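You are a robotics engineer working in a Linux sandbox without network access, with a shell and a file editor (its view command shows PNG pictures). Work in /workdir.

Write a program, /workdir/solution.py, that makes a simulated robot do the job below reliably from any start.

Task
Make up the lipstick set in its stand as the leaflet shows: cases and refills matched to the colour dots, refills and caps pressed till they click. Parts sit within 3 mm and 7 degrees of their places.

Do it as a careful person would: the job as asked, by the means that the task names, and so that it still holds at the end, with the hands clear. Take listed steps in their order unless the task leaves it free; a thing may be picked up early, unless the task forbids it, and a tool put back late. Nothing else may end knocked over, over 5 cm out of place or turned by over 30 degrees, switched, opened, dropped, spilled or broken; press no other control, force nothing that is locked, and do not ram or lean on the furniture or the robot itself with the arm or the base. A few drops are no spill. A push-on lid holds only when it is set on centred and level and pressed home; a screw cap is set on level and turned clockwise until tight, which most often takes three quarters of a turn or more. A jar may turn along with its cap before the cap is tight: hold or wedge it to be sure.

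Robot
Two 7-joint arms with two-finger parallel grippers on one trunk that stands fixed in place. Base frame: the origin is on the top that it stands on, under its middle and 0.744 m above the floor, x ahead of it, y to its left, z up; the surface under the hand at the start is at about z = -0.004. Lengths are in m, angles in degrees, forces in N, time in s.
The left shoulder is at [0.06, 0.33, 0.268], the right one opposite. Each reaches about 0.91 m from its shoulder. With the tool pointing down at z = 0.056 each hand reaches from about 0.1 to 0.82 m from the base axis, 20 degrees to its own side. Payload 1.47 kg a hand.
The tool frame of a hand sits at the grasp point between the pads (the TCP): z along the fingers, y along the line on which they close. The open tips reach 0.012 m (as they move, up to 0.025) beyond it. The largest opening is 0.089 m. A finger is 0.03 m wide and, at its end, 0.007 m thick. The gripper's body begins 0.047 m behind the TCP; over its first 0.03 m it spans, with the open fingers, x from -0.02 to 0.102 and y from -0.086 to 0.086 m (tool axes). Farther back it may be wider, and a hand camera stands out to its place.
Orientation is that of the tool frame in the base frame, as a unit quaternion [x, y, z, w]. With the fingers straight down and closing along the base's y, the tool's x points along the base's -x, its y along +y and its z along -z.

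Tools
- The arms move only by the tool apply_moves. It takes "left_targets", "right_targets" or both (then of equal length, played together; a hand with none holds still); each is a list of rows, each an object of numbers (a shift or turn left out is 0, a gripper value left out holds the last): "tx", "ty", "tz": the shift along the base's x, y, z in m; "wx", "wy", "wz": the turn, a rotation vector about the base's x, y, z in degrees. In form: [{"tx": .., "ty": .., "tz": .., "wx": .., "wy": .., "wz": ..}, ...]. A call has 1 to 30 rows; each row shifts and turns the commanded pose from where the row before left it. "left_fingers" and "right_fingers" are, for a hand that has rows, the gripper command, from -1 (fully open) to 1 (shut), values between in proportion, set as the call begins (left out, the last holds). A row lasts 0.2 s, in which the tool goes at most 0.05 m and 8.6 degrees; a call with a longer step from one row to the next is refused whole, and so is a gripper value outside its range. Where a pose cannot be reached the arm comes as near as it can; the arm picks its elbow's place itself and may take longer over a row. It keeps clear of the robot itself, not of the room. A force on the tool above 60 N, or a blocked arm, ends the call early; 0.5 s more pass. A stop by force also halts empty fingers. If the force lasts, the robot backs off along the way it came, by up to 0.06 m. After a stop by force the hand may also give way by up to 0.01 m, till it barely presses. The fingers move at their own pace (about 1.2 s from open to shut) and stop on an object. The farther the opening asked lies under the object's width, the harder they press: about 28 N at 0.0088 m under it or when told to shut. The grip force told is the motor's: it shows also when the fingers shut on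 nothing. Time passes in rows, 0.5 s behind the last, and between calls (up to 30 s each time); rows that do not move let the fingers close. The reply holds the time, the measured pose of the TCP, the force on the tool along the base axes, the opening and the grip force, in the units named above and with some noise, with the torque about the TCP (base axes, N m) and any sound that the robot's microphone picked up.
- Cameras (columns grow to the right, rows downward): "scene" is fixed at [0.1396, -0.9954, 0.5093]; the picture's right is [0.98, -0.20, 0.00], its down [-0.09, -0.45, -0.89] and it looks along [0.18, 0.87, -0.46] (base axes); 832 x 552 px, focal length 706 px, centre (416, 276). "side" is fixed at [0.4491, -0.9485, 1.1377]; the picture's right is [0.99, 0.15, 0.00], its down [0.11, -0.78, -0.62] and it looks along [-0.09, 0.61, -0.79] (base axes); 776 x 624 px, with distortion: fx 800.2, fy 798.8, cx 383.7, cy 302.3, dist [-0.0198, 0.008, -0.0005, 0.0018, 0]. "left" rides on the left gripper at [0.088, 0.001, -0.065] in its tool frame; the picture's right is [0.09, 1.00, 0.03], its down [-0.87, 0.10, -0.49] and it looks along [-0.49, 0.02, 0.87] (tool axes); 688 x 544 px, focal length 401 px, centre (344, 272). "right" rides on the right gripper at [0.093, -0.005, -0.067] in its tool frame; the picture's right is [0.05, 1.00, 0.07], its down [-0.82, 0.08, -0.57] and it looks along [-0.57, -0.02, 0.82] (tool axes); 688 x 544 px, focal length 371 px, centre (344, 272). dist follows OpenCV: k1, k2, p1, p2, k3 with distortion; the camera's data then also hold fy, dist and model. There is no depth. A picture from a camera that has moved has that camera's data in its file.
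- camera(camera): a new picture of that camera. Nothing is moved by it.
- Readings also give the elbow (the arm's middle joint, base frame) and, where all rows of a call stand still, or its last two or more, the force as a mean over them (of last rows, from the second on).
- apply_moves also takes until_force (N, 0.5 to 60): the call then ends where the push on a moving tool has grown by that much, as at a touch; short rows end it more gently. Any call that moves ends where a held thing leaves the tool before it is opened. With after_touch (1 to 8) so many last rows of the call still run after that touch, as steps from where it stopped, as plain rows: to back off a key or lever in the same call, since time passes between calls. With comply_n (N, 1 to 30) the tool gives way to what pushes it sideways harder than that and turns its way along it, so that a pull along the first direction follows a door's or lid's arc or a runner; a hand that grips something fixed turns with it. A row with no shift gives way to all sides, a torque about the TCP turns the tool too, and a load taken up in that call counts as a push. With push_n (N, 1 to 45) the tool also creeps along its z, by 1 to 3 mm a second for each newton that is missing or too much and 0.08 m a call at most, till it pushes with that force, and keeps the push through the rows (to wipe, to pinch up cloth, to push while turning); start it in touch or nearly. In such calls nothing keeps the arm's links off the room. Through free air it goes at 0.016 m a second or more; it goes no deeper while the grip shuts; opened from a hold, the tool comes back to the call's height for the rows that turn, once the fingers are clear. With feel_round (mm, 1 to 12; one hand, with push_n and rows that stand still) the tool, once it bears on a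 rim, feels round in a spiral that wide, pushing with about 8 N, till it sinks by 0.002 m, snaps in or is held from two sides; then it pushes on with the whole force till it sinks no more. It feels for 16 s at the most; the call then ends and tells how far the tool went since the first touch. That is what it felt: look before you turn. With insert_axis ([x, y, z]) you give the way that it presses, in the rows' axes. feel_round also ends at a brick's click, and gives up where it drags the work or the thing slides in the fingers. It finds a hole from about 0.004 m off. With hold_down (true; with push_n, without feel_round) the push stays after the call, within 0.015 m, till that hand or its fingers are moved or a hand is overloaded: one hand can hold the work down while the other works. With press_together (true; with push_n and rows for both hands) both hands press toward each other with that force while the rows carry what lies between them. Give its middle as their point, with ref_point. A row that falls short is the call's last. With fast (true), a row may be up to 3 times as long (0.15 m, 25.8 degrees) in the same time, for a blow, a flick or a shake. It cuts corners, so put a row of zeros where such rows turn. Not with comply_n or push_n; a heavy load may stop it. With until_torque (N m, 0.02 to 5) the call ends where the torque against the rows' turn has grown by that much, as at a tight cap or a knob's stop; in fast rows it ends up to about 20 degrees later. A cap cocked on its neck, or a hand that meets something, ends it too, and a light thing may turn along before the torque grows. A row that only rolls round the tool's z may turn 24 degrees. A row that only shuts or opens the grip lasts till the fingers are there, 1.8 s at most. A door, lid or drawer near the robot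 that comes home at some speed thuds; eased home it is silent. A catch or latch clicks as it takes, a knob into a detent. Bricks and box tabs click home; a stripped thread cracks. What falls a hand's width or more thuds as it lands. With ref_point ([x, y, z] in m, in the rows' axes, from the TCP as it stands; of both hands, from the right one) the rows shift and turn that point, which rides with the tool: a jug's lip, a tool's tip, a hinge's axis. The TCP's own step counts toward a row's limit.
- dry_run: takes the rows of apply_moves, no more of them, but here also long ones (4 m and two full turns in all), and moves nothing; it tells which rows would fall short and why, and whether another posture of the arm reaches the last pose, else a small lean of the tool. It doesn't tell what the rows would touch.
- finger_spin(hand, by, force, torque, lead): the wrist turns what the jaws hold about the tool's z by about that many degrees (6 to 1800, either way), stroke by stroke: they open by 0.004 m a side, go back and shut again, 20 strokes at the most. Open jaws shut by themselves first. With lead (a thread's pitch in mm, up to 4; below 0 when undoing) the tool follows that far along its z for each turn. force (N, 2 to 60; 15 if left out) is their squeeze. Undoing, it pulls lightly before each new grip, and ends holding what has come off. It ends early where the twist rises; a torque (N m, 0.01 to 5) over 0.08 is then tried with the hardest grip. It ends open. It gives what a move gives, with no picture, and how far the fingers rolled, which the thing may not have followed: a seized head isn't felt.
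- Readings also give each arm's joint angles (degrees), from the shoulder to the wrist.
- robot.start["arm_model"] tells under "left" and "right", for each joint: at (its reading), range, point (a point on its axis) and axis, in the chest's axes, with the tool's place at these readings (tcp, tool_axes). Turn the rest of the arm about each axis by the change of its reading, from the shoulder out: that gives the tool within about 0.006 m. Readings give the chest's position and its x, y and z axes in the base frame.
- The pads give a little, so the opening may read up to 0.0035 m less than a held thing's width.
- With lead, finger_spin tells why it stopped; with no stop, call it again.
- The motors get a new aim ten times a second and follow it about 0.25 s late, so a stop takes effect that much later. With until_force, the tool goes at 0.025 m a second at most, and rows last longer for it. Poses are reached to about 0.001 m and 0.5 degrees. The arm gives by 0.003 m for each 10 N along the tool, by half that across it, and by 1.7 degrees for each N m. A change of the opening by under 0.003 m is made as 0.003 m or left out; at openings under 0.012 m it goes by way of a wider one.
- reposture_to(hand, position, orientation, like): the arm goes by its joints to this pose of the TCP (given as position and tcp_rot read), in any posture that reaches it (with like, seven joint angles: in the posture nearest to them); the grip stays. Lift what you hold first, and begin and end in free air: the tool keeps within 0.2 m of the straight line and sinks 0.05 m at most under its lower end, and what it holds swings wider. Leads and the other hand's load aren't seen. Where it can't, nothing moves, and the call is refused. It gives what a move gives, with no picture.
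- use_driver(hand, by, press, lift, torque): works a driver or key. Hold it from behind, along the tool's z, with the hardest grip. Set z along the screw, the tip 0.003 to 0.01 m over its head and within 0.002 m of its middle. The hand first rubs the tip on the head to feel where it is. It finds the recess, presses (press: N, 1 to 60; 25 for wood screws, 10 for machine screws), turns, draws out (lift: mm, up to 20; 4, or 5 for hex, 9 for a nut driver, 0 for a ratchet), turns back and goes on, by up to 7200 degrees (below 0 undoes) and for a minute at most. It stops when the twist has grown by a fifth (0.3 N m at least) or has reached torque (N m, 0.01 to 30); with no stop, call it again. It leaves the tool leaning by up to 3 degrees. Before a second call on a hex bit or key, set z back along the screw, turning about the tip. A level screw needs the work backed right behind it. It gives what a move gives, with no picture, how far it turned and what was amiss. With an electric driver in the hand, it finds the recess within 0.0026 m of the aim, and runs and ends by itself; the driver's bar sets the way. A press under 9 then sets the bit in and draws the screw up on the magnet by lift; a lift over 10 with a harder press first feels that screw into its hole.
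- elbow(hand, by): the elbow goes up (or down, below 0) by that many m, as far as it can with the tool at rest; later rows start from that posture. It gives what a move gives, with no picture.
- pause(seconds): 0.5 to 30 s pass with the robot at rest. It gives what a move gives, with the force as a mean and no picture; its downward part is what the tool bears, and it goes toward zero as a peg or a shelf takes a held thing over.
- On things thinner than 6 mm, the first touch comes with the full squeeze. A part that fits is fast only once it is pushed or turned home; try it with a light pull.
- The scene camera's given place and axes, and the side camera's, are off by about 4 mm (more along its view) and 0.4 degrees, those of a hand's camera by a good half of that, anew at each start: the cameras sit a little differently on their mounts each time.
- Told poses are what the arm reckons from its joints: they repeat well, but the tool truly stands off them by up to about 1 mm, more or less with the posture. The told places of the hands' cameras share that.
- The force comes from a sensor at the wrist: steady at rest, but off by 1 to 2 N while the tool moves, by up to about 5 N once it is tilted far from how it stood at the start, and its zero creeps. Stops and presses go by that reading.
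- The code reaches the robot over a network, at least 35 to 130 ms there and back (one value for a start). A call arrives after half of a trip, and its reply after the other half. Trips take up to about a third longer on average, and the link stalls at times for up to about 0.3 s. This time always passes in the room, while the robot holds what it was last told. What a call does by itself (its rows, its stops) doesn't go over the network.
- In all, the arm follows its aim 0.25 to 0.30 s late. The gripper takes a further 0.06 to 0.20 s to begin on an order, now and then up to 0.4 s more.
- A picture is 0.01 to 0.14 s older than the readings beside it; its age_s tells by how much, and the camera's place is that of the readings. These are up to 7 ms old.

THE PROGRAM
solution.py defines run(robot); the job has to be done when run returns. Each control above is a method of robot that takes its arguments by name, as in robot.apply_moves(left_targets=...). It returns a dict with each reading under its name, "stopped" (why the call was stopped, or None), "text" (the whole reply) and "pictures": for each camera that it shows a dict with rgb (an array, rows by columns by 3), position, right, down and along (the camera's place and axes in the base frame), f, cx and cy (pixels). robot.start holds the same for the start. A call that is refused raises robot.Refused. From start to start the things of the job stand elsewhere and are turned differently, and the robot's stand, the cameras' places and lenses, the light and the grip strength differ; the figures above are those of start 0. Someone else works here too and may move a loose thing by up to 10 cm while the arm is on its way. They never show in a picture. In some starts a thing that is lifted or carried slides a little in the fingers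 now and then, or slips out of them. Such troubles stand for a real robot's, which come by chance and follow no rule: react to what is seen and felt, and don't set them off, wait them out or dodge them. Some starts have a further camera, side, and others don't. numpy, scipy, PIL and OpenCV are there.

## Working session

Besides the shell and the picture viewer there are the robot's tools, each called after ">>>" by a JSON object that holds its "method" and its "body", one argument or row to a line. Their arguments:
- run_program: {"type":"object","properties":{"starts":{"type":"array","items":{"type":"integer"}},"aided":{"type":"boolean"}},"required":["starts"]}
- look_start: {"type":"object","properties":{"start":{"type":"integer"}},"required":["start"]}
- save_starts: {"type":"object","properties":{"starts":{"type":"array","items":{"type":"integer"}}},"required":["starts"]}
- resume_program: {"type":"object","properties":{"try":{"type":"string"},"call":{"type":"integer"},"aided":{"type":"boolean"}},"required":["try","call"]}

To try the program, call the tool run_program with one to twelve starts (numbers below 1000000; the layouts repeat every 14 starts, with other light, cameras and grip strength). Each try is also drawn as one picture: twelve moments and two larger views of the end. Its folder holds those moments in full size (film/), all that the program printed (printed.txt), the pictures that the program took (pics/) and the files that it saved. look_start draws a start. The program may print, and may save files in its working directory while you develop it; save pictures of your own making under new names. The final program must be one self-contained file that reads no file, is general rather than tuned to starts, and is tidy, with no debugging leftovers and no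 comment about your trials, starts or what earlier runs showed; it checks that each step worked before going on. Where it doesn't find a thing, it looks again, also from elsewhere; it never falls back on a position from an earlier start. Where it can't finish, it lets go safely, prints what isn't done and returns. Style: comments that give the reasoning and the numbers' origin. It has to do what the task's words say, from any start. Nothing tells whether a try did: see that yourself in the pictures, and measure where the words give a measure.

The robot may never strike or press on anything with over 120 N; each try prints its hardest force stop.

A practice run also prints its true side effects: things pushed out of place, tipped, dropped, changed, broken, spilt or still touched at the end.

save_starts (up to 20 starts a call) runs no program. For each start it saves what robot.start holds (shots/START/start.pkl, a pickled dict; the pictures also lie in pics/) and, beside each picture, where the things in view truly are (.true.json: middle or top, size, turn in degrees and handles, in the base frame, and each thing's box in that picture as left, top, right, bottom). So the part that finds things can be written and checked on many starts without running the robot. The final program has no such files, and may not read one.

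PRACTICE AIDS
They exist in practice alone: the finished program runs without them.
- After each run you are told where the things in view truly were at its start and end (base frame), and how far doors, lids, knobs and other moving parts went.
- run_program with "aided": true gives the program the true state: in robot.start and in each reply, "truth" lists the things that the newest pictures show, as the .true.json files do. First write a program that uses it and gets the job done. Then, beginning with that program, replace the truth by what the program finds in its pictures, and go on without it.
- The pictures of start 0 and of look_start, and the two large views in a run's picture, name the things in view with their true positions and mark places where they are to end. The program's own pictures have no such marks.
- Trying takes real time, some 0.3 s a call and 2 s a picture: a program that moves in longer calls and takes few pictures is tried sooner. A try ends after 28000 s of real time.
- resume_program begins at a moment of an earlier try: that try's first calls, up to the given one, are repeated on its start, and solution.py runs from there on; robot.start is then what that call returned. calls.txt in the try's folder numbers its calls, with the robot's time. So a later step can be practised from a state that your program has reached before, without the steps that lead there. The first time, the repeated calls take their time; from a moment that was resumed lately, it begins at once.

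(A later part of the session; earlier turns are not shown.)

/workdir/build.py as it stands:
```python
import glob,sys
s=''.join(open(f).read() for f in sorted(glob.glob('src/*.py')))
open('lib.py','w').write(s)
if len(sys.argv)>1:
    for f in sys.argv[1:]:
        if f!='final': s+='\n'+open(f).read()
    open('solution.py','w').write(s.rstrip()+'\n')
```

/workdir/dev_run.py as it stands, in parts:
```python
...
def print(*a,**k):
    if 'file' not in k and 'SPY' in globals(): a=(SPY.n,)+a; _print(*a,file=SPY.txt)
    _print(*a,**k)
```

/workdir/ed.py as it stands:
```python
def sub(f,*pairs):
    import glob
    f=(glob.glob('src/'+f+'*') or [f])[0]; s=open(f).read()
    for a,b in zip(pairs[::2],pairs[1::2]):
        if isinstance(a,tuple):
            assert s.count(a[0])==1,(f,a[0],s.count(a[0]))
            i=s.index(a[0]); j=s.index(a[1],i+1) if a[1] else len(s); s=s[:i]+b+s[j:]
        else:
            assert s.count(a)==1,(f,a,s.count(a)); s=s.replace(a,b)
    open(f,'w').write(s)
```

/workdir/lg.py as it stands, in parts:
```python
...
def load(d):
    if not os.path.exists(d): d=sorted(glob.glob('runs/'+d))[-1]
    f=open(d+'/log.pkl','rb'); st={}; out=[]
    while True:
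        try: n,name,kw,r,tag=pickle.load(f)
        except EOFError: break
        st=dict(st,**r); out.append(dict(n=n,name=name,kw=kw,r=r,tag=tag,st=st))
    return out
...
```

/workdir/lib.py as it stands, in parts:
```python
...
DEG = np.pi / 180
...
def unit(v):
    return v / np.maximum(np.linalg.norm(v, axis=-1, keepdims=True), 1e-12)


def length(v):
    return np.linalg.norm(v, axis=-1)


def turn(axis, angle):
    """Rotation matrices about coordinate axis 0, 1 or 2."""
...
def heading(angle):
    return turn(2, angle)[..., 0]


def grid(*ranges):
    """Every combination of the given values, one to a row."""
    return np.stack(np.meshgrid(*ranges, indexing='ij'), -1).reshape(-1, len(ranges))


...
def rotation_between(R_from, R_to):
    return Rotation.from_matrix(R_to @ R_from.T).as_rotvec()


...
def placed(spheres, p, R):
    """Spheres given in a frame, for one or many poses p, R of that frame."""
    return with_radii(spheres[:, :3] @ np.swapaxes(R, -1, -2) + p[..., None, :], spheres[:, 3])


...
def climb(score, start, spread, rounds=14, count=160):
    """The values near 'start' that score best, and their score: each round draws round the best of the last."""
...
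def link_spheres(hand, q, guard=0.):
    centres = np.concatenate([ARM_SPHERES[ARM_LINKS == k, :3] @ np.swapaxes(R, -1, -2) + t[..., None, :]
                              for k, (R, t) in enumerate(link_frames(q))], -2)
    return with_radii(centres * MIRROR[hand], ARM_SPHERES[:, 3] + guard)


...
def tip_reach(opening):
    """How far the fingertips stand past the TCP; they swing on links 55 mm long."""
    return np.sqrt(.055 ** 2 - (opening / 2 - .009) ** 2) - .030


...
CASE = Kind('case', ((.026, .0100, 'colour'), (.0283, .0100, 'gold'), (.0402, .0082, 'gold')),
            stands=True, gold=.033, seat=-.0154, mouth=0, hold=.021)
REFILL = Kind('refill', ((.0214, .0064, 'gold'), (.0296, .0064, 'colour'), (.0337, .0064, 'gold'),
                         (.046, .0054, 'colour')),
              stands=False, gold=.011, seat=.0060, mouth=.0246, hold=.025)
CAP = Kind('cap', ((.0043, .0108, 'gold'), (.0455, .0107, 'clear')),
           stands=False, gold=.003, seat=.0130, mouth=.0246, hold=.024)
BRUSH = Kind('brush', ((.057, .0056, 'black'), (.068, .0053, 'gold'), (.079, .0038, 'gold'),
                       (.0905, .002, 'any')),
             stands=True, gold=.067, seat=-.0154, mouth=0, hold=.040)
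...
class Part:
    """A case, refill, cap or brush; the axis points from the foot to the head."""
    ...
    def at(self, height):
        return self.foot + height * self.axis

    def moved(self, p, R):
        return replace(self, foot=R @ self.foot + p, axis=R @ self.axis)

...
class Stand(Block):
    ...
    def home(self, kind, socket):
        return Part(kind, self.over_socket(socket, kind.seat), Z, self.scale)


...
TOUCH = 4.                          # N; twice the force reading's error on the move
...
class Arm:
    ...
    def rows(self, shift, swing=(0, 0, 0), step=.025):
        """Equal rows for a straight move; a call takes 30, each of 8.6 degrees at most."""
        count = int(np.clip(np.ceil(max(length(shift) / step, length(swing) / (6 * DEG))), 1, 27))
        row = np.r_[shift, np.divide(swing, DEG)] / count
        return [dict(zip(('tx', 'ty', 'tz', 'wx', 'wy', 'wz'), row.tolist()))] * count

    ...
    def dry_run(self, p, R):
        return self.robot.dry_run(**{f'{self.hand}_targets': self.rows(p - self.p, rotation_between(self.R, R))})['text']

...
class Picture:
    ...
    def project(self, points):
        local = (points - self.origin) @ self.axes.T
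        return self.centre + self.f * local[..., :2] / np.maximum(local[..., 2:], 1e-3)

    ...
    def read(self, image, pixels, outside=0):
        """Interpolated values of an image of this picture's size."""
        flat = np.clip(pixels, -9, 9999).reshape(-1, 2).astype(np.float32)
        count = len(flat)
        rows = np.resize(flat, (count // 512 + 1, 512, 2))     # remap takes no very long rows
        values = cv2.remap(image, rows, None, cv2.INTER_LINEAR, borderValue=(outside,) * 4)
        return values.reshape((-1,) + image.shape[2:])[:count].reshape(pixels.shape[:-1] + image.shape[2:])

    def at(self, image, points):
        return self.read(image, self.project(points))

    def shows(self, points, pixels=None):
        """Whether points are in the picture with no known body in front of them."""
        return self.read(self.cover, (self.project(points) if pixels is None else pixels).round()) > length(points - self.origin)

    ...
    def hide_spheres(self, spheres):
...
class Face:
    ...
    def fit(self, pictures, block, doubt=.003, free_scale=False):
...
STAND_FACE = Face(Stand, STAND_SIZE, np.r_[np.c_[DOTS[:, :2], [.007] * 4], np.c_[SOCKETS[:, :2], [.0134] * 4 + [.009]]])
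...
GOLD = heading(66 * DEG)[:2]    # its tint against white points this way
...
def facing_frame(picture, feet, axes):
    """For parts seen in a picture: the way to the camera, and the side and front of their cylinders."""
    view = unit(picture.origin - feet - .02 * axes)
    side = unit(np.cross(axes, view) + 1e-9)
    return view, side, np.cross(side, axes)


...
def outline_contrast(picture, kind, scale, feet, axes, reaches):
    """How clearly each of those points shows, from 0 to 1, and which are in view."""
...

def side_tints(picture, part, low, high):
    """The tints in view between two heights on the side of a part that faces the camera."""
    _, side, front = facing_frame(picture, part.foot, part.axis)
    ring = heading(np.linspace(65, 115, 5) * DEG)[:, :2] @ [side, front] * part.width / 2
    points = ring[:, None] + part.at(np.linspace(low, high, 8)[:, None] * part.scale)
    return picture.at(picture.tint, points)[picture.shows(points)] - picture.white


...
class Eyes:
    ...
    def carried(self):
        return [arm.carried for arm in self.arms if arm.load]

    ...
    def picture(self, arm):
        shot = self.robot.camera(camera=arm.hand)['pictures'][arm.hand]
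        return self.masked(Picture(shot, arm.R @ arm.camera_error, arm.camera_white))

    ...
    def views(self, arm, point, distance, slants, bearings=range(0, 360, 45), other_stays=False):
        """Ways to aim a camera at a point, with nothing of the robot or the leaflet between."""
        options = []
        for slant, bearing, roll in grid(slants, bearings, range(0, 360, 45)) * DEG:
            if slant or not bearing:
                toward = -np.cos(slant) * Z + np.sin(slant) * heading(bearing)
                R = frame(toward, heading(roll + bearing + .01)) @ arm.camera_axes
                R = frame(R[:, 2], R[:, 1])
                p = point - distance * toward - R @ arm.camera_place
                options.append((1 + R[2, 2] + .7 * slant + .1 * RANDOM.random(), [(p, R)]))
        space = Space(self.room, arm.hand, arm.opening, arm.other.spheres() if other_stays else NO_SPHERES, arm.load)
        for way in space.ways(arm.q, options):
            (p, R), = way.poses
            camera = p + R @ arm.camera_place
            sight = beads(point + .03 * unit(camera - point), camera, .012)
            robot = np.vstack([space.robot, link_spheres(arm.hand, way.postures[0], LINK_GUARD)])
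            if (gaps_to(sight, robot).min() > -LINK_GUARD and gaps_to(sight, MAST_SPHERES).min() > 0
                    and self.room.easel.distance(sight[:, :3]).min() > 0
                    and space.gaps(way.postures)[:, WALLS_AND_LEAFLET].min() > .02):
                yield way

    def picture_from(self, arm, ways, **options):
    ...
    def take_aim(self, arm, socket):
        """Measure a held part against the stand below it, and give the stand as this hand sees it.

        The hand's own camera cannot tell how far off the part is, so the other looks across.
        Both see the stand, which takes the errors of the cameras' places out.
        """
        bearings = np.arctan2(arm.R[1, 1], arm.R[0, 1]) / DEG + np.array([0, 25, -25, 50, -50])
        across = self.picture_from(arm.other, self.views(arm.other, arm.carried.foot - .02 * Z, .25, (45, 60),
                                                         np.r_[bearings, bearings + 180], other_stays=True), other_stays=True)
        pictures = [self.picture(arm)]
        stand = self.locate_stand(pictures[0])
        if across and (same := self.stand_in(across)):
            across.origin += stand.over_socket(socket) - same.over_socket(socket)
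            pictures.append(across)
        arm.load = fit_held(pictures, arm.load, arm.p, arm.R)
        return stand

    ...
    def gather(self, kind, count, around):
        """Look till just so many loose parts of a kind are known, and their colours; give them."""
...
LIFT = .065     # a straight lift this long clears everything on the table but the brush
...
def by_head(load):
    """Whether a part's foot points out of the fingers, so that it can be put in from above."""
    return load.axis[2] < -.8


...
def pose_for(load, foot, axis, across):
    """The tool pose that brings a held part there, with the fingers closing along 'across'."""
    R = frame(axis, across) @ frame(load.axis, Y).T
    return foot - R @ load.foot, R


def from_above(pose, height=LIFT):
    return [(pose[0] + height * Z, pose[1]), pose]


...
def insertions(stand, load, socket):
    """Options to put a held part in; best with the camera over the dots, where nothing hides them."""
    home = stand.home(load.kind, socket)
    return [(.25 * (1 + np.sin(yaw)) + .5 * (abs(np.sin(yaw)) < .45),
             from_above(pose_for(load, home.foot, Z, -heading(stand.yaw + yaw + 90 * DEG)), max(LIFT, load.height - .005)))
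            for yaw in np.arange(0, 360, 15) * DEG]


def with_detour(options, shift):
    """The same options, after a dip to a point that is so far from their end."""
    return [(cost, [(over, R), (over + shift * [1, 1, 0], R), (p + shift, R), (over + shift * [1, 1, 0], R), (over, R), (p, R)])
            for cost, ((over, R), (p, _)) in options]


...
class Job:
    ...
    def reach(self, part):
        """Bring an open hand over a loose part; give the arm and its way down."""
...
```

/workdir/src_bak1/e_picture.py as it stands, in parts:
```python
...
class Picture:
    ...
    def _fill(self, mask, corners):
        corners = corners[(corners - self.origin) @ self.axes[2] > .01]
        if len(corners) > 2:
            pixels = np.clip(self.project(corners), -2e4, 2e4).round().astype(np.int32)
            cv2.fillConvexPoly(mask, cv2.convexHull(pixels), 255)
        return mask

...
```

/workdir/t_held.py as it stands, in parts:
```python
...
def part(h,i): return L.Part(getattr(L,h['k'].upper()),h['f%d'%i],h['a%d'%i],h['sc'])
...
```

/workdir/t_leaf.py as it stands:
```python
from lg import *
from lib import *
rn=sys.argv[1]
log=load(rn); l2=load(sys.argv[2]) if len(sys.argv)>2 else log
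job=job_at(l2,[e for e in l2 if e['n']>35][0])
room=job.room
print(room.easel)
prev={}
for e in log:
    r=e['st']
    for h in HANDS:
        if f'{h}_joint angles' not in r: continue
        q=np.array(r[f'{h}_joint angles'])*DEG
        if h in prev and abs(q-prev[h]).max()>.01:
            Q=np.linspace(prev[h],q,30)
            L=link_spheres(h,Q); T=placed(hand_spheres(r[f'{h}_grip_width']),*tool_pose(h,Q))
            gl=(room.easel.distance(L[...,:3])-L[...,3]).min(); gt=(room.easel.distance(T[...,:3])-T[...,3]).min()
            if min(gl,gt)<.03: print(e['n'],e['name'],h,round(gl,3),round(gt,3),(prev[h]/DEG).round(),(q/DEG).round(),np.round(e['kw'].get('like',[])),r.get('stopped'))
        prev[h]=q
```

```bash
cd /workdir && python - <<'E'
import ed
ed.sub('f2_',
'''        for stance, floor in itertools.product((1, 0, -1), [self.room.level] + tops):
            if stance and kind is BRUSH or stance < 0 and kind is REFILL:
                continue
''','''        # From above a case can look like a standing cap; by the time caps are sought, no case is loose.
        stances = {CASE: (1, 0, -1), REFILL: (1, 0), CAP: (1, 0, -1) if self.room.sought is CAP else (0,), BRUSH: (0,)}
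        for stance, floor in itertools.product(stances[kind], [self.room.level] + tops):
''')
ed.sub('i_',
'''                self.room.sought = kind
''','''                self.room.sought = kind
                if self.part:
                    self.part.sure = False
''',
'''        parts = self.eyes.gather(kind, len(sockets), self.search_from)
''','''        if sum(part.kind is kind for part in self.room.loose) < len(sockets):
            self.room.sought = kind
        parts = self.eyes.gather(kind, len(sockets), self.search_from)
''')
ed.sub('b_','# looked for more thoroughly, after a setback','# a kind that is missing or has given trouble')
E
python build.py; cat mk_held.py t_held.py v_held.py
```

```text
from lg import *
import multiprocessing as mp
def one(d):
    log=load(d); out=[]
    for i,e in enumerate(log):
        if e['name']!='held': continue
        k,sc,f0,a0,f1,a1,p,R,n=e['kw']
        cams=[c for c in log[:i] if c['name']=='camera'][-n:]
        kind=getattr(L,k.upper()); P0=L.Part(kind,f0,a0,sc)
        T=[t for c in cams for t in c['r'].get('truth') or [] if k in t['name'] and 'holder' not in t['name'] and L.length(P0.moved(p,R).middle-t['centre'])<.03]
        if not T: continue
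        try: job=job_at(log,cams[0])
        except Exception: return out
        pcs=[]
        for c in cams:
            job.arms[0].readings.update(c['st']); pcs.append(pic_at(job,c)[0])
        org=log[i-1]['kw'] if log[i-1]['name']=='origins' else [q.origin for q in pcs]
        pcs=[min(pcs,key=lambda q:L.length(q.origin-o)) for o in org]
        out.append(dict(run=d[5:],n=e['n'],tag=e['tag'],k=k,sc=sc,f0=f0,a0=a0,f1=f1,a1=a1,p=p,R=R,t=T[-1],pics=[(dict(rgb=q.rgb.astype(np.uint8),position=o,right=q.axes[0],down=q.axes[1],along=q.axes[2],f=q.f,cx=q.centre[0]+.5,cy=q.centre[1]+.5),q.cover.astype(np.float16),q.white) for q,o in zip(pcs,org)]))
    return out
D=[d for a in sys.argv[1:] for d in sorted(glob.glob('runs/'+a)) if os.path.exists(d+'/log.pkl')]
with mp.Pool(2) as P: H=sum(P.map(one,D),[])
pickle.dump(H,open('held.pkl','wb')); print(len(H),sorted({h['run'] for h in H}))
import os; os.environ['OMP_NUM_THREADS']=os.environ['OPENBLAS_NUM_THREADS']='1'
from lg import *
import multiprocessing as mp
cv2.setNumThreads(0)
if 'PAR' in os.environ: exec(open('x_held.py').read(),L.__dict__)
H=pickle.load(open('held.pkl','rb'))
def pics(h):
    out=[]
    for s,c,w in h['pics']:
        q=L.Picture(s,0.,w); q.cover=c.astype(np.float32); out.append(q)
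    return out
def part(h,i): return L.Part(getattr(L,h['k'].upper()),h['f%d'%i],h['a%d'%i],h['sc'])
def err(h,P):
    W=P.moved(h['p'],h['R']); t=h['t']; return np.r_[(W.middle-t['centre'])@h['R']*1000,t['tilt']-np.degrees(np.arccos(min(1,abs(W.axis[2]))))]
def one(a):
    i,amp=a; h=H[i]; P0=part(h,0); rng=np.random.default_rng(i); L.RANDOM.bit_generator.state=rng.bit_generator.state
    if amp:
        sw=L.turn(1,rng.uniform(-25,25)*L.DEG*amp); piv=L.Z*.017
        P0=L.replace(P0,foot=piv+sw@(P0.foot-piv)+rng.uniform(-.005,.005,3)*[1,0,1]*amp,axis=sw@P0.axis)
    P=L.fit_held(pics(h),P0,h['p'],h['R']); return err(h,P0),err(h,P),P.foot,P.axis
if __name__=='__main__':
    amp=float(sys.argv[1]); I=list(range(0,len(H),int(sys.argv[2]) if len(sys.argv)>2 else 1))
    with mp.Pool(2) as P: R=P.map(one,[(i,amp) for i in I])
    pickle.dump(dict(zip(I,R)),open('held_out.pkl','wb'))
    G={}; nb=0
    for i,(e0,e,_,_) in zip(I,R):
        h=H[i]; bad=abs(e[3])>5 or abs(e[:3]).max()>4.5
        if bad:
            nb+=1
            if nb<=14 and not amp and 'Q' not in os.environ: print(i,h['run'],h['n'],h['k'],h['tag'][:4],len(h['pics']),'prior',e0.round(),'new',e.round())
        G.setdefault((h['k'],h['tag']),[]).append(np.r_[e,bad])
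    if 'Q' in os.environ: print(os.environ.get('PAR'),amp,[(k[0][:3]+k[1][0],len(v),int(np.array(v)[:,4].sum()),float(np.array(v)[np.array(v)[:,4]==0,0].std().round(2))) for k,v in sorted(G.items())]); sys.exit()
    for k,v in sorted(G.items()):
        v=np.array(v); g=v[v[:,4]==0]; print(k,len(v),'bad',int(v[:,4].sum()),'mean',g[:,:4].mean(0).round(1),'sd',g[:,:4].std(0).round(1))
from t_held import *
out=pickle.load(open('held_out.pkl','rb')); ims=[]
for i in map(int,sys.argv[1:]):
    h=H[i]; P=L.replace(part(h,0),foot=out[i][2],axis=out[i][3]).moved(h['p'],h['R'])
    for q in pics(h):
        c=np.array(h['t']['centre']); u=q.project(c); r=.04*q.f/((c-q.origin)@q.axes[2]); k=2*r/300
        im=gam(cv2.warpAffine(q.rgb[...,::-1].astype(np.uint8),np.array([[k,0,u[0]-r+k/2],[0,k,u[1]-r+k/2]]),(300,300),flags=cv2.INTER_CUBIC|cv2.WARP_INVERSE_MAP)).copy()
        pts=L.outline(q,P.kind,P.scale,P.foot[None],P.axis[None])[0][0]
        for x,s in zip((q.project(pts)-u+r)/k,q.shows(pts)): cv2.circle(im,tuple(x.astype(int).tolist()),1,(0,255,0) if s else (0,0,255),-1)
        cv2.putText(im,str(i),(3,14),0,.5,(0,255,255)); ims.append(im)
mont(ims,'o.png',4)
```

```bash
cd /workdir && cat > t_hs.py <<'E'
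from lg import *
G={}
for d in sorted(sum([glob.glob('runs/'+a) for a in sys.argv[1:]],[])):
    log=load(d)
    for i,e in enumerate(log):
        if e['name']!='held' or e['tag']!='insert': continue
        k,sc,f0,a0,f1,a1,p,R,n=e['kw']; kind=getattr(L,k.upper())
        cams=[c for c in log[:i] if c['name']=='camera'][-n:]
        P=[L.Part(kind,f,a,sc).moved(p,R) for f,a in((f0,a0),(f1,a1))]
        T=[t for c in cams for t in c['r'].get('truth') or [] if k in t['name'] and 'holder' not in t['name'] and L.length(P[0].middle-t['centre'])<.03]
        if not T: continue
        t=T[-1]; E=[np.r_[(W.middle-t['centre'])@R*1000,t['tilt']-np.degrees(np.arccos(min(1,abs(W.axis[2]))))] for W in P]
        G.setdefault(k,[]).append(np.r_[E[0],E[1],n])
        if abs(E[1][0])>1.8 or abs(E[1][3])>3: print(d[5:],e['n'],k,n,'prior',E[0].round(1),'fit',E[1].round(1),'tilt',t['tilt'])
for k,v in G.items():
    v=np.array(v); print(k,len(v),'mean',v.mean(0).round(1),'sd',v.std(0).round(1))
E
python t_hs.py '04[145]*' '039*'
```

```text
039_start1 144 refill 2 prior [ 0.9 -0.  -1.6 -0. ] fit [ 1.9 -0.3 -1.3 -0.2] tilt 0
039_start1 775 brush 2 prior [ 1.5 -0.4  1.8  1. ] fit [ 3.7 -0.6 -0.2 -0.2] tilt 1
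039_start9 224 refill 1 prior [ 1.7 -0.3 -0.2  0.8] fit [ 1.4 -0.4 -0.2 -4.8] tilt 1
039_start9 613 cap 1 prior [ 1.7 -1.3  0.1 -0.2] fit [ 2.6 -1.5  0.9 -1.1] tilt 0
039_start9 625 cap 1 prior [ 2.1 -0.7  0.4  0.8] fit [ 2.4 -1.   0.7  0.7] tilt 1
044_start10 712 cap 2 prior [-1.6 -0.7 -1.5 -0.1] fit [-2.7 -0.8  1.9 -0.4] tilt 0
045_start101 370 cap 2 prior [ 1.4 -0.6  1.5 -0.2] fit [ 2.1 -0.6  1.3 -0.6] tilt 0
045_start102 432 cap 2 prior [0.8 0.7 0.4 0.9] fit [ 2.2  0.8  0.1 -1.3] tilt 1
045_start102 537 cap 2 prior [-1.   0.5  0.2 -0.1] fit [-1.9  0.6  0.9 -4.3] tilt 0
045_start102 552 cap 2 prior [-2.   0.3  1.   3.7] fit [-2.5  0.3  0.9  3.8] tilt 4
045_start105 415 cap 2 prior [-0.7 -0.5  0.5 -0.2] fit [-1.7 -0.4  0.5 -3.3] tilt 0
045_start105 481 cap 2 prior [0.2 0.1 1.3 0.7] fit [ 2.9  0.1 -0.1 -0.4] tilt 1
045_start106 445 cap 1 prior [ 1.9 -0.2  1.2  0.8] fit [ 2.4 -0.2  1.4 -0.9] tilt 1
045_start106 649 cap 2 prior [ 1.2  0.1 -0.  -0.2] fit [-2.   0.1  2.7 -1.1] tilt 0
045_start106 676 cap 2 prior [-1.9 -0.5  2.5  0.9] fit [ 0.7 -0.6  2.2 -4.7] tilt 1
case 80 mean [-0.3 -0.   1.2 -0.1  0.1 -0.   1.2 -0.2  2. ] sd [0.8 0.5 0.6 0.3 0.6 0.5 0.5 0.4 0. ]
refill 80 mean [ 0.1  0.1 -1.3  0.1  0.3  0.1 -0.  -0.3  1.9] sd [0.8 0.5 1.4 0.6 0.7 0.5 0.8 0.7 0.3]
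cap 121 mean [ 0.2 -0.1  1.1  0.4  0.2 -0.1  1.6 -0.3  1.9] sd [1.1 0.6 1.1 0.8 1.1 0.7 0.8 1.1 0.3]
brush 15 mean [ 0.4  0.1  1.5  0.1  0.6  0.   1.2 -0.6  1.9] sd [0.8 0.4 0.6 0.4 1.1 0.4 0.7 0.8 0.3]
```

```bash
cd /workdir && sed -i "s/        if e\['name'\]!='held': continue/        if e['name']!='held' or e['kw'][0]!='cap': continue/" mk_held.py && python mk_held.py '045_start10[1256]' '044_start10' '044_start3' '039_start9' '045_start103' && python t_held.py 0 && python - <<'E'
from t_held import *
out=pickle.load(open('held_out.pkl','rb'))
for i,h in enumerate(H):
    e=out[i][1]
    if h['tag']=='insert' and (abs(e[0])>1.8 or abs(e[3])>3): print(i,h['run'],h['n'],len(h['pics']),out[i][0].round(1),e.round(1))
E
```

```text
90 ['039_start9', '044_start10', '044_start3', '045_start101', '045_start102', '045_start103', '045_start105', '045_start106']
30 045_start106 410 cap hand 2 prior [ 1. -0.  3.  0.] new [-0. -0.  1.  5.]
64 044_start3 654 cap hand 2 prior [  4.   1. -17.  51.] new [  0.   1. -20.  49.]
65 044_start3 663 cap hand 2 prior [  0.   0. -20.  49.] new [ -1.   0. -20.  51.]
66 044_start3 680 cap hand 2 prior [ -1.  -0. -19.  51.] new [ -1.  -0. -18.  49.]
('cap', 'hand_over') 35 bad 4 mean [0.4 0.1 0.7 1.3] sd [1.1 0.7 1.  1.5]
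('cap', 'insert') 55 bad 0 mean [ 0.4 -0.2  1.4 -0.4] sd [1.3 0.7 0.9 1.3]
1 045_start101 370 2 [ 1.4 -0.6  1.5 -0.2] [ 2.  -0.6  1.3 -0.6]
12 045_start102 432 2 [0.8 0.7 0.4 0.9] [ 2.2  0.8  0.1 -1.3]
14 045_start102 537 2 [-1.   0.5  0.2 -0.1] [-1.9  0.6  0.9 -4.3]
15 045_start102 552 2 [-2.   0.3  1.   3.7] [-2.5  0.3  0.9  3.8]
23 045_start105 415 2 [-0.7 -0.5  0.5 -0.2] [-1.6 -0.4  0.5 -3.3]
25 045_start105 481 2 [0.2 0.1 1.3 0.7] [ 3.   0.1 -0.1 -0.3]
32 045_start106 445 1 [ 1.9 -0.2  1.2  0.8] [ 2.4 -0.2  1.4 -0.9]
38 045_start106 649 2 [ 1.2  0.1 -0.  -0.2] [-2.   0.   2.6 -1.2]
39 045_start106 676 2 [-1.9 -0.5  2.5  0.9] [ 0.7 -0.6  2.2 -4.7]
54 044_start10 712 2 [-1.6 -0.7 -1.5 -0.1] [-2.7 -0.8  1.9 -0.4]
76 039_start9 613 1 [ 1.7 -1.3  0.1 -0.2] [ 2.6 -1.5  0.9 -1.1]
77 039_start9 625 1 [ 2.1 -0.7  0.4  0.8] [ 2.4 -1.   0.7  0.7]
```

```bash
cd /workdir && python v_held.py 14 23 25 38 39 54
```

```text
(no output)
```

View /workdir/o.png

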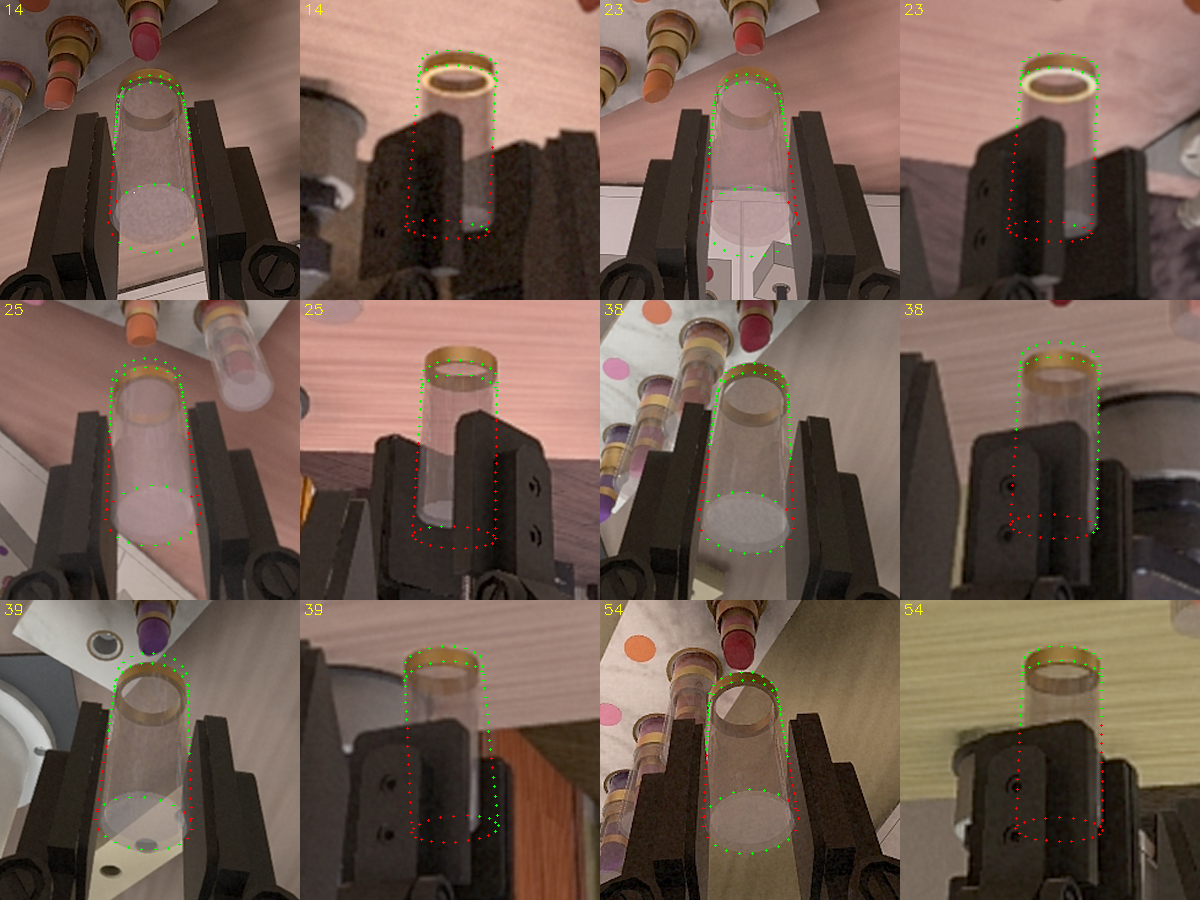

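```bash
cd /workdir && cat > x_held.py <<'E'
import os
W,HID,PR,SC=map(float,os.environ['PAR'].split(','))
def band_contrast(picture, scale, feet, axes):
    (end, radius, _), (_, side, front) = CAP.zones[0], facing_frame(picture, feet, axes)
    arc = radius * heading(np.linspace(30, 150, 9) * DEG)
    inside = np.vstack([arc + .001 * Z, arc + (end - .001) * Z] + [grid((.001 - radius, radius - .001), [0], np.linspace(.001, end - .001, 4))])
    outside = np.vstack([arc - .001 * Z, arc + (end + .002) * Z] + [grid((-.001 - radius, radius + .001), [0], np.linspace(.001, end - .001, 4))])
    inside, outside = [picture.at(picture.tint, feet[:, None] + scale * points @ np.stack([side, front, axes], 1)) for points in (inside, outside)]
    return np.tanh((inside - outside) @ GOLD / SC).mean(1)
def fit_held(pictures, load, p, R):
    pivot = load.at(np.clip((Z * (tip_reach(load.width) - .008) - load.foot) @ load.axis, .008, load.firm - .008))
    usual = np.array([.0012, .0004, .0012, 2 * DEG])
    firm = replace(load.kind, zones=load.kind.zones[:-1]) if load.firm < load.height else load.kind
    blind = unit(load.foot - (pictures[0].origin - p) @ R) * (len(pictures) == 1)
    def poses(values):
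        swivel = turn(1, values[:, 3])
        return pivot + values[:, :3] + swivel @ (load.foot - pivot), swivel @ load.axis
    def score(values):
        feet, axes = poses(values)
        views = [outline_contrast(picture, firm, load.scale, p + feet @ R.T, axes @ R.T, (1.5, 4)) for picture in pictures]
        odd = np.log1p((values / usual) ** 2).sum(1) + ((values[:, :3] @ np.c_[Y, blind] / usual[1]) ** 2).sum(1)
        return np.mean([np.where(seen, contrast, HID).mean(1) for contrast, seen in views], 0) - PR * odd + W*np.mean([band_contrast(q,load.scale,p + feet @ R.T, axes @ R.T) for q in pictures],0)
    tries = [climb(score, np.zeros(4), usual * [wide, 1, wide, wide], rounds=10, count=100 * wide) for wide in (1, 5)]
    (foot,), (axis,) = poses(max(tries, key=lambda fit: fit[1])[0][None])
    return replace(load, foot=foot, axis=axis)
E
cat > t_h2.py <<'E'
from t_held import *
amp=float(sys.argv[1])
with mp.Pool(2) as P: R=P.map(one,[(i,amp) for i in range(len(H))])
E=[];E0=[];hb=0
for h,(e0,e,f,a) in zip(H,R):
    if h['tag']=='insert' and h['t']['tilt']<=1:
        tf=np.array(h['t']['centre'])-L.Z*.0227*h['sc']
        E.append(np.r_[(h['p']+h['R']@f-tf)@h['R']*1000,e[3]]); E0.append((h['p']+h['R']@h['f0']-tf)@h['R']*1000)
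    elif h['tag']!='insert': hb+=abs(e[3])>5 or abs(e[:3]).max()>4.5
E=np.array(E);E0=np.array(E0)
print(os.environ.get('PAR'),amp,'prior rms x %.2f'%np.sqrt((E0[:,0]**2).mean()),'fit mean',E.mean(0).round(1),'sd',E.std(0).round(2),'>2mm',(abs(E[:,0])>2).sum(),'max',abs(E[:,0]).max().round(1),'handover bad',hb)
E
for p in 0,.6,.006,.3 .3,.6,.006,.3 .6,.6,.006,.3 .6,.6,.012,.3 1,.6,.012,.3 .6,.6,.012,.15 1,.6,.02,.4; do PAR=$p python t_h2.py 0; done
```

```text
0,.6,.006,.3 0.0 prior rms x 1.21 fit mean [ 0.5 -0.2  1.4 -0.6] sd [1.62 0.7  0.86 1.14] >2mm 12 max 3.6 handover bad 4
.3,.6,.006,.3 0.0 prior rms x 1.21 fit mean [-0.3 -0.2  1.1 -0.4] sd [0.94 0.7  0.84 0.9 ] >2mm 2 max 2.9 handover bad 6
.6,.6,.006,.3 0.0 prior rms x 1.21 fit mean [-0.2 -0.2  1.  -0.5] sd [0.93 0.75 0.87 1.14] >2mm 2 max 2.9 handover bad 6
.6,.6,.012,.3 0.0 prior rms x 1.21 fit mean [-0.2 -0.2  1.  -0.3] sd [0.9  0.7  0.86 0.87] >2mm 1 max 2.9 handover bad 6
1,.6,.012,.3 0.0 prior rms x 1.21 fit mean [-0.2 -0.2  1.  -0.5] sd [0.96 0.73 0.86 1.44] >2mm 1 max 3.0 handover bad 6
.6,.6,.012,.15 0.0 prior rms x 1.21 fit mean [-0.  -0.2  1.1 -0.4] sd [0.99 0.72 0.77 1.09] >2mm 2 max 2.9 handover bad 7
1,.6,.02,.4 0.0 prior rms x 1.21 fit mean [-0.2 -0.2  1.  -0.2] sd [0.87 0.69 0.89 0.8 ] >2mm 1 max 2.9 handover bad 5
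```

```bash
cd /workdir && for a in .3 1; do for p in 0,.6,.006,.3 .3,.6,.006,.4 .6,.6,.012,.4 1,.6,.02,.4; do PAR=$p python t_h2.py $a; done; done; PAR=.3,.6,.006,.4 python t_held.py 0
```

```text
0,.6,.006,.3 0.3 prior rms x 1.21 fit mean [ 0.7 -0.2  1.3 -1.3] sd [1.76 0.7  1.24 1.53] >2mm 17 max 3.8 handover bad 10
.3,.6,.006,.4 0.3 prior rms x 1.21 fit mean [-0.2 -0.2  0.9 -0.7] sd [1.03 0.7  1.16 1.04] >2mm 2 max 2.9 handover bad 8
.6,.6,.012,.4 0.3 prior rms x 1.21 fit mean [-0.2 -0.2  0.9 -1.1] sd [1.08 0.69 1.16 1.6 ] >2mm 4 max 3.1 handover bad 8
1,.6,.02,.4 0.3 prior rms x 1.21 fit mean [-0.1 -0.2  0.9 -1.5] sd [1.1  0.7  1.   1.81] >2mm 3 max 3.2 handover bad 9
0,.6,.006,.3 1.0 prior rms x 1.21 fit mean [ 0.  -0.2  2.  -3.5] sd [3.67 0.71 4.52 6.68] >2mm 18 max 21.8 handover bad 14
.3,.6,.006,.4 1.0 prior rms x 1.21 fit mean [ 0.2 -0.2  0.6 -2.6] sd [1.79 0.7  1.77 4.57] >2mm 10 max 6.2 handover bad 13
.6,.6,.012,.4 1.0 prior rms x 1.21 fit mean [ 0.4 -0.2  0.6 -4.1] sd [1.85 0.69 1.7  5.5 ] >2mm 9 max 5.6 handover bad 15
1,.6,.02,.4 1.0 prior rms x 1.21 fit mean [ 0.6 -0.2  0.5 -5. ] sd [1.95 0.69 1.69 5.95] >2mm 10 max 6.9 handover bad 17
30 045_start106 410 cap hand 2 prior [ 1. -0.  3.  0.] new [-0. -0.  1.  6.]
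42 044_start10 377 cap hand 2 prior [ 0. -1.  1. -0.] new [ 6. -1. -1. -1.]
64 044_start3 654 cap hand 2 prior [  4.   1. -17.  51.] new [ -9.   1. -13.  48.]
65 044_start3 663 cap hand 2 prior [  0.   0. -20.  49.] new [ -0.   0. -20.  51.]
66 044_start3 680 cap hand 2 prior [ -1.  -0. -19.  51.] new [ -1.  -0. -18.  49.]
71 039_start9 452 cap hand 2 prior [1. 1. 1. 3.] new [1. 1. 0. 6.]
('cap', 'hand_over') 35 bad 6 mean [1.2 0.1 0.6 1.5] sd [1.4 0.6 0.9 1.4]
('cap', 'insert') 55 bad 0 mean [-0.  -0.2  1.1 -0.3] sd [0.9 0.7 0.9 1. ]
```

```bash
cd /workdir && python - <<'E'
import ed
ed.sub('f2_',
'def side_tints(picture','''def band_contrast(picture, scale, feet, axes):
    """How much more golden a cap's band is than its border, from -1 to 1: its two edges alone look alike."""
    (end, radius, _), (_, side, front) = CAP.zones[0], facing_frame(picture, feet, axes)
    arc = radius * heading(np.linspace(30, 150, 9) * DEG)
    sides = grid((-1, 1), [0], np.linspace(.001, end - .001, 4))
    inside, outside = [
        feet[:, None] + scale * np.vstack([arc + low * Z, arc + high * Z, sides * [wide, 1, 1]])
        @ np.stack([side, front, axes], 1)
        for low, high, wide in ((.001, end - .001, radius - .001), (-.001, end + .002, radius + .001))]
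    step = (picture.at(picture.tint, inside) - picture.at(picture.tint, outside)) @ GOLD
    return (np.tanh(step / .4) * picture.shows(inside)).mean(1)


def side_tints(picture''',
('''        feet, axes = poses(values)
        views =''','''    tries = [climb'''),
'''        feet, axes = poses(values)
        feet, axes, total = p + feet @ R.T, axes @ R.T, 0
        for picture in pictures:
            contrast, seen = outline_contrast(picture, firm, load.scale, feet, axes, (1.5, 4))
            total += np.where(seen, contrast, .6).mean(1)
            if load.kind is CAP:
                total += .3 * band_contrast(picture, load.scale, feet, axes)
        odd = np.log1p((values / usual) ** 2).sum(1) + ((values[:, :3] @ np.c_[Y, blind] / usual[1]) ** 2).sum(1)
        return total / len(pictures) - .006 * odd

''')
E
python build.py; python t_h2.py 0; python t_h2.py .3; awk 'length>120{print FILENAME":"FNR": "$0}' src/*.py
```

```text
None 0.0 prior rms x 1.21 fit mean [-0.3 -0.2  1.1 -0.4] sd [0.91 0.71 0.85 0.89] >2mm 1 max 2.9 handover bad 7
None 0.3 prior rms x 1.21 fit mean [-0.2 -0.2  0.9 -0.7] sd [1.03 0.7  1.16 1.04] >2mm 2 max 2.9 handover bad 10
src/d_arm.py:87:         return self.robot.dry_run(**{f'{self.hand}_targets': self.rows(p - self.p, rotation_between(self.R, R))})['text']
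src/d_arm.py:95:         return not (self.move(halfway, R, step=.005, until_force=TOUCH + 1) or self.move(p, R, step=.003, until_force=TOUCH))
src/e_picture.py:47:         return self.read(self.cover, (self.project(points) if pixels is None else pixels).round()) > length(points - self.origin)
src/e_picture.py:54:             cv2.fillConvexPoly(mask, cv2.convexHull(np.clip(self.project(corners), -2e4, 2e4).round().astype(np.int32)), 1)
src/e_picture.py:159:     pose, _ = climb(lambda poses: sum(score(poses, reach) for reach in (.016, .008, .004)), pose, [.015, .015, .05, .02, .04])
src/f1_stand.py:85:     tints = np.array([(np.median(p.at(p.tint, dots), 1) - p.white) * p.shows(dots).all(1, keepdims=True) for p in pictures])
src/f2_parts.py:10:     padded = np.pad(np.where(hidden[..., None], np.inf, small), [(reach[-1],) * 2] * 2 + [(0, 0)], constant_values=np.inf)
src/f2_parts.py:153:         spots = [(room.stand.to_world(np.r_[x, y, STAND_SIZE[2]] * self.scale), radius, 0) for x, y, radius in STAND_FACE.spots]
src/f2_parts.py:202:         ends = [end + share * radius * side for end in (-beyond, height * axes + beyond) for share in (-.6, -.2, .2, .6)]
src/f2_parts.py:214:         match = total / weights - .6 * np.where(picture.shows(halo), picture.at(self.maps['any'], halo).clip(0), .6).mean(1)
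src/f2_parts.py:228:         values, _ = climb(lambda v: self.rate(part.kind, *poses(v))[0], np.zeros(3), [.003, .003, 8 * DEG], rounds=8, count=64)
src/g_eyes.py:16:             picture.hide_spheres(np.vstack([link_spheres(arm.hand, arm.q), placed(tool[tool[:, 3] > .005], arm.p, arm.R)]))
src/g_eyes.py:67:         choices = [(arm, list(itertools.islice(self.views(arm, point, distance, slants), 60))) for arm in arms or self.arms]
src/g_eyes.py:183:                                                          np.r_[bearings, bearings + 180], other_stays=True), other_stays=True)
src/g_eyes.py:198:                                   for edge in CASE.zones[0][0] + lifts] for low, high in ((-.003, -.0005), (.0005, .002))])
src/h_grasps.py:81:              from_above(pose_for(load, home.foot, Z, -heading(stand.yaw + yaw + 90 * DEG)), max(LIFT, load.height - .005)))
src/h_grasps.py:87:     return [(cost, [(over, R), (over + shift * [1, 1, 0], R), (p + shift, R), (over + shift * [1, 1, 0], R), (over, R), (p, R)])
src/h_grasps.py:101:     for (cost, spot), (z, bearing, rise) in itertools.product(spots[:5] + spots[5::6], grid((.11, .16, .24), (70, 90, 110), (25, 45, 60))):
src/i_job.py:261:         """Bring this hand, or else the other, over a part in its place; give the arm, the part as it sees it, and the tool's turn."""
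```

```bash
cd /workdir && python - <<'E'
import ed
ed.sub('f2_','            if load.kind is CAP:\n','            if load.kind is CAP and by_head(load):\n',
"[(reach[-1],) * 2] * 2 + [(0, 0)], constant_values=np.inf)","[(reach[-1],) * 2] * 2 + [(0, 0)],\n                    constant_values=np.inf)",
"radius, 0) for x, y, radius in STAND_FACE.spots]","radius, 0)\n                 for x, y, radius in STAND_FACE.spots]",
"        ends = [end + share * radius * side for end in","        ends = [end + share * radius * side\n                for end in",
"        match = total / weights - .6 * np.where(picture.shows(halo), picture.at(self.maps['any'], halo).clip(0), .6).mean(1)",
"        spill = np.where(picture.shows(halo), picture.at(self.maps['any'], halo).clip(0), .6)\n        match = total / weights - .6 * spill.mean(1)",
"[.003, .003, 8 * DEG], rounds=8, count=64)","[.003, .003, 8 * DEG],\n                          rounds=8, count=64)")
ed.sub('d_',
"        return self.robot.dry_run(**{f'{self.hand}_targets': self.rows(p - self.p, rotation_between(self.R, R))})['text']",
"        rows = self.rows(p - self.p, rotation_between(self.R, R))\n        return self.robot.dry_run(**{f'{self.hand}_targets': rows})['text']",
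"until_force=TOUCH + 1) or self.move","until_force=TOUCH + 1)\n                    or self.move")
ed.sub('e_',
"        return self.read(self.cover, (self.project(points) if pixels is None else pixels).round()) > length(points - self.origin)",
"        pixels = self.project(points) if pixels is None else pixels\n        return self.read(self.cover, pixels.round()) > length(points - self.origin)",
"            cv2.fillConvexPoly(mask, cv2.convexHull(np.clip(self.project(corners), -2e4, 2e4).round().astype(np.int32)), 1)",
"            pixels = np.clip(self.project(corners), -2e4, 2e4).round().astype(np.int32)\n            cv2.fillConvexPoly(mask, cv2.convexHull(pixels), 1)",
"(.016, .008, .004)), pose, [.015","(.016, .008, .004)),\n                    pose, [.015")
ed.sub('f1_',"all(1, keepdims=True) for p in pictures])","all(1, keepdims=True)\n                      for p in pictures])")
ed.sub('g_',
"            picture.hide_spheres(np.vstack([link_spheres(arm.hand, arm.q), placed(tool[tool[:, 3] > .005], arm.p, arm.R)]))",
"            picture.hide_spheres(link_spheres(arm.hand, arm.q))\n            picture.hide_spheres(placed(tool[tool[:, 3] > .005], arm.p, arm.R))",
"slants), 60))) for arm in arms or self.arms]","slants), 60)))\n                   for arm in arms or self.arms]",
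("        across = self.picture_from(arm.other,","        pictures = [self.picture(arm)]"),
"""        views = self.views(arm.other, arm.carried.foot - .02 * Z, .25, (45, 60), np.r_[bearings, bearings + 180],
                           other_stays=True)
        across = self.picture_from(arm.other, views, other_stays=True)
""",
"+ lifts] for low, high in ((-.003","+ lifts]\n                                 for low, high in ((-.003")
ed.sub('h_',
("    home = stand.home(load.kind, socket)\n","def with_detour"),
"""    foot, height = stand.home(load.kind, socket).foot, max(LIFT, load.height - .005)
    return [(.25 * (1 + np.sin(yaw)) + .5 * (abs(np.sin(yaw)) < .45),
             from_above(pose_for(load, foot, Z, -heading(stand.yaw + yaw + 90 * DEG)), height))
            for yaw in np.arange(0, 360, 15) * DEG]


""",
"    return [(cost, [(over, R), (over + shift * [1, 1, 0], R), (p + shift, R), (over + shift * [1, 1, 0], R), (over, R), (p, R)])",
"    aside = shift * [1, 1, 0]\n    return [(cost, [(at, R) for at in (over, over + aside, p + shift, over + aside, over, p)])",
"""    options = []
    for (cost, spot), (z, bearing, rise) in itertools.product(spots[:5] + spots[5::6], grid((.11, .16, .24), (70, 90, 110), (25, 45, 60))):""",
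"""    options, stances = [], grid((.11, .16, .24), (70, 90, 110), (25, 45, 60))
    for (cost, spot), (z, bearing, rise) in itertools.product(spots[:5] + spots[5::6], stances):""")
ed.sub('i_','''        """Bring this hand, or else the other, over a part in its place; give the arm, the part as it sees it, and the tool's turn."""''',
'''        """Bring this hand, or else the other, over a part in its place.

        Gives the arm, the part as its camera places it, and the tool's orientation.
        """''')
E
python build.py; python - <<'E'
from lg import *
log=load('045_start101')
print([(e['n'],t['centre'][0]) for e in log if e['name']=='camera' and 250<e['n']<360 for t in e['r'].get('truth') or [] if 'leaflet' in t['name']])
E
sed -i 's/<.03: print/<float(os.environ.get("G",.03)): print/' t_leaf.py; G=.08 python t_leaf.py 045_start101 | awk '$1>280 && $1<356' | cut -c1-170
```

```text
[(260, 0.581), (261, 0.581), (271, 0.581), (301, 0.581), (302, 0.581), (315, 0.581), (316, 0.581), (326, 0.581), (342, 0.581), (355, 0.587), (356, 0.587)]
288 reposture_to left 0.184 0.078 [  8.  -6.   9. 115.   6.  59.  43.] [ 55.  42.  13.  81. -10.  57. -11.] [ 55.  42.  13.  81. -10.  58. -11.] None
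297 reposture_to left 0.182 0.051 [ 55.  42.  14.  82. -10.  57. -10.] [  69.   15.  -38.  128.  -46.  -16. -103.] [  69.   15.  -38.  129.  -43.  -16. -105.] None
298 reposture_to left 0.167 0.064 [  69.   15.  -38.  128.  -46.  -16. -103.] [  56.   18.  -48.  149.  -79.  -51. -150.] [  57.   19.  -49.  149.  -78.  -52. -150.] None
299 reposture_to right 0.149 0.069 [ 23.   7. -13.  94. -10.  91. -46.] [ 27.   7.  -2. 128.  57.  58. -33.] [ 27.   7.  -2. 128.  57.  57. -33.] None
303 apply_moves right 0.149 0.069 [ 27.   7.  -2. 128.  57.  58. -33.] [ 27.   7.  -2. 128.  58.  57. -33.] [] None
304 apply_moves right 0.144 0.066 [ 27.   7.  -2. 128.  58.  57. -33.] [ 28.   9.  -1. 128.  60.  55. -34.] [] None
305 apply_moves right 0.141 0.061 [ 28.   9.  -1. 128.  60.  55. -34.] [ 29.  11.   0. 128.  61.  53. -34.] [] None
308 apply_moves right 0.141 0.061 [ 29.  11.   0. 128.  61.  52. -34.] [ 27.   7.  -2. 128.  57.  57. -32.] [] None
309 reposture_to left 0.167 0.049 [  56.   18.  -48.  149.  -79.  -51. -150.] [  47.   15.  -61.  144.  -70.  -57. -157.] [  47.   15.  -61.  144.  -69.  -57. -158.] None
310 reposture_to right 0.151 0.071 [ 27.   7.  -2. 128.  57.  58. -32.] [ 49.  18.  19. 111.  -8.  52. -52.] [ 48.  19.  20. 110.  -8.  52. -52.] None
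312 reposture_to left 0.173 0.048 [  47.   14.  -61.  144.  -69.  -56. -158.] [  53.  -12.  -55.  145.  -46.  -22. -107.] [  54.  -12.  -55.  146.  -43.  -22. -109.] None
313 reposture_to left 0.185 0.042 [  53.  -12.  -55.  145.  -46.  -22. -107.] [ 46. -16. -39. 141. -21.  19. -30.] [ 49. -16. -42. 141. -23.  20. -29.] None
314 reposture_to left 0.173 0.048 [ 46. -16. -39. 141. -21.  19. -30.] [ 34.  -9. -23. 135.  12.  75.  40.] [ 34.  -9. -23. 135.  13.  75.  40.] None
345 apply_moves left 0.154 0.071 [  8.  -8. -14. 163.  -5.  24.  77.] [  9.  -3. -15. 164.  -3.  19.  75.] [] None
346 apply_moves left 0.153 0.075 [  9.  -3. -15. 164.  -3.  19.  75.] [  9.  -3. -15. 163.  -2.  20.  74.] [] None
347 apply_moves left 0.153 0.075 [  9.  -3. -15. 163.  -2.  20.  74.] [  6. -18. -13. 161.  -7.  36.  77.] [] None
349 reposture_to right 0.166 0.054 [ 47.  19.  21. 110.  -8.  52. -52.] [ 29.  17.  10. 102.  -1.  44. -52.] [ 29.  17.   9. 102.  -0.  45. -52.] None
350 reposture_to left 0.182 0.045 [  6. -18. -13. 161.  -7.  36.  77.] [  -9.   -8.   -3.  158.  -65.  -38. -109.] [ -10.   -9.   -2.  158.  -64.  -38. -109.] None
352 reposture_to right 0.141 0.04 [ 29.  17.  10. 102.  -1.  44. -52.] [ 25.  15.   3. 100.  14.  51. -42.] [ 26.  15.   2. 100.  15.  51. -42.] None
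353 reposture_to right 0.137 0.04 [ 25.  15.   3. 100.  14.  51. -42.] [ 18.   7.   7. 128.  56.  57. -33.] [ 23.   7.   2. 128.  57.  57. -33.] None
```

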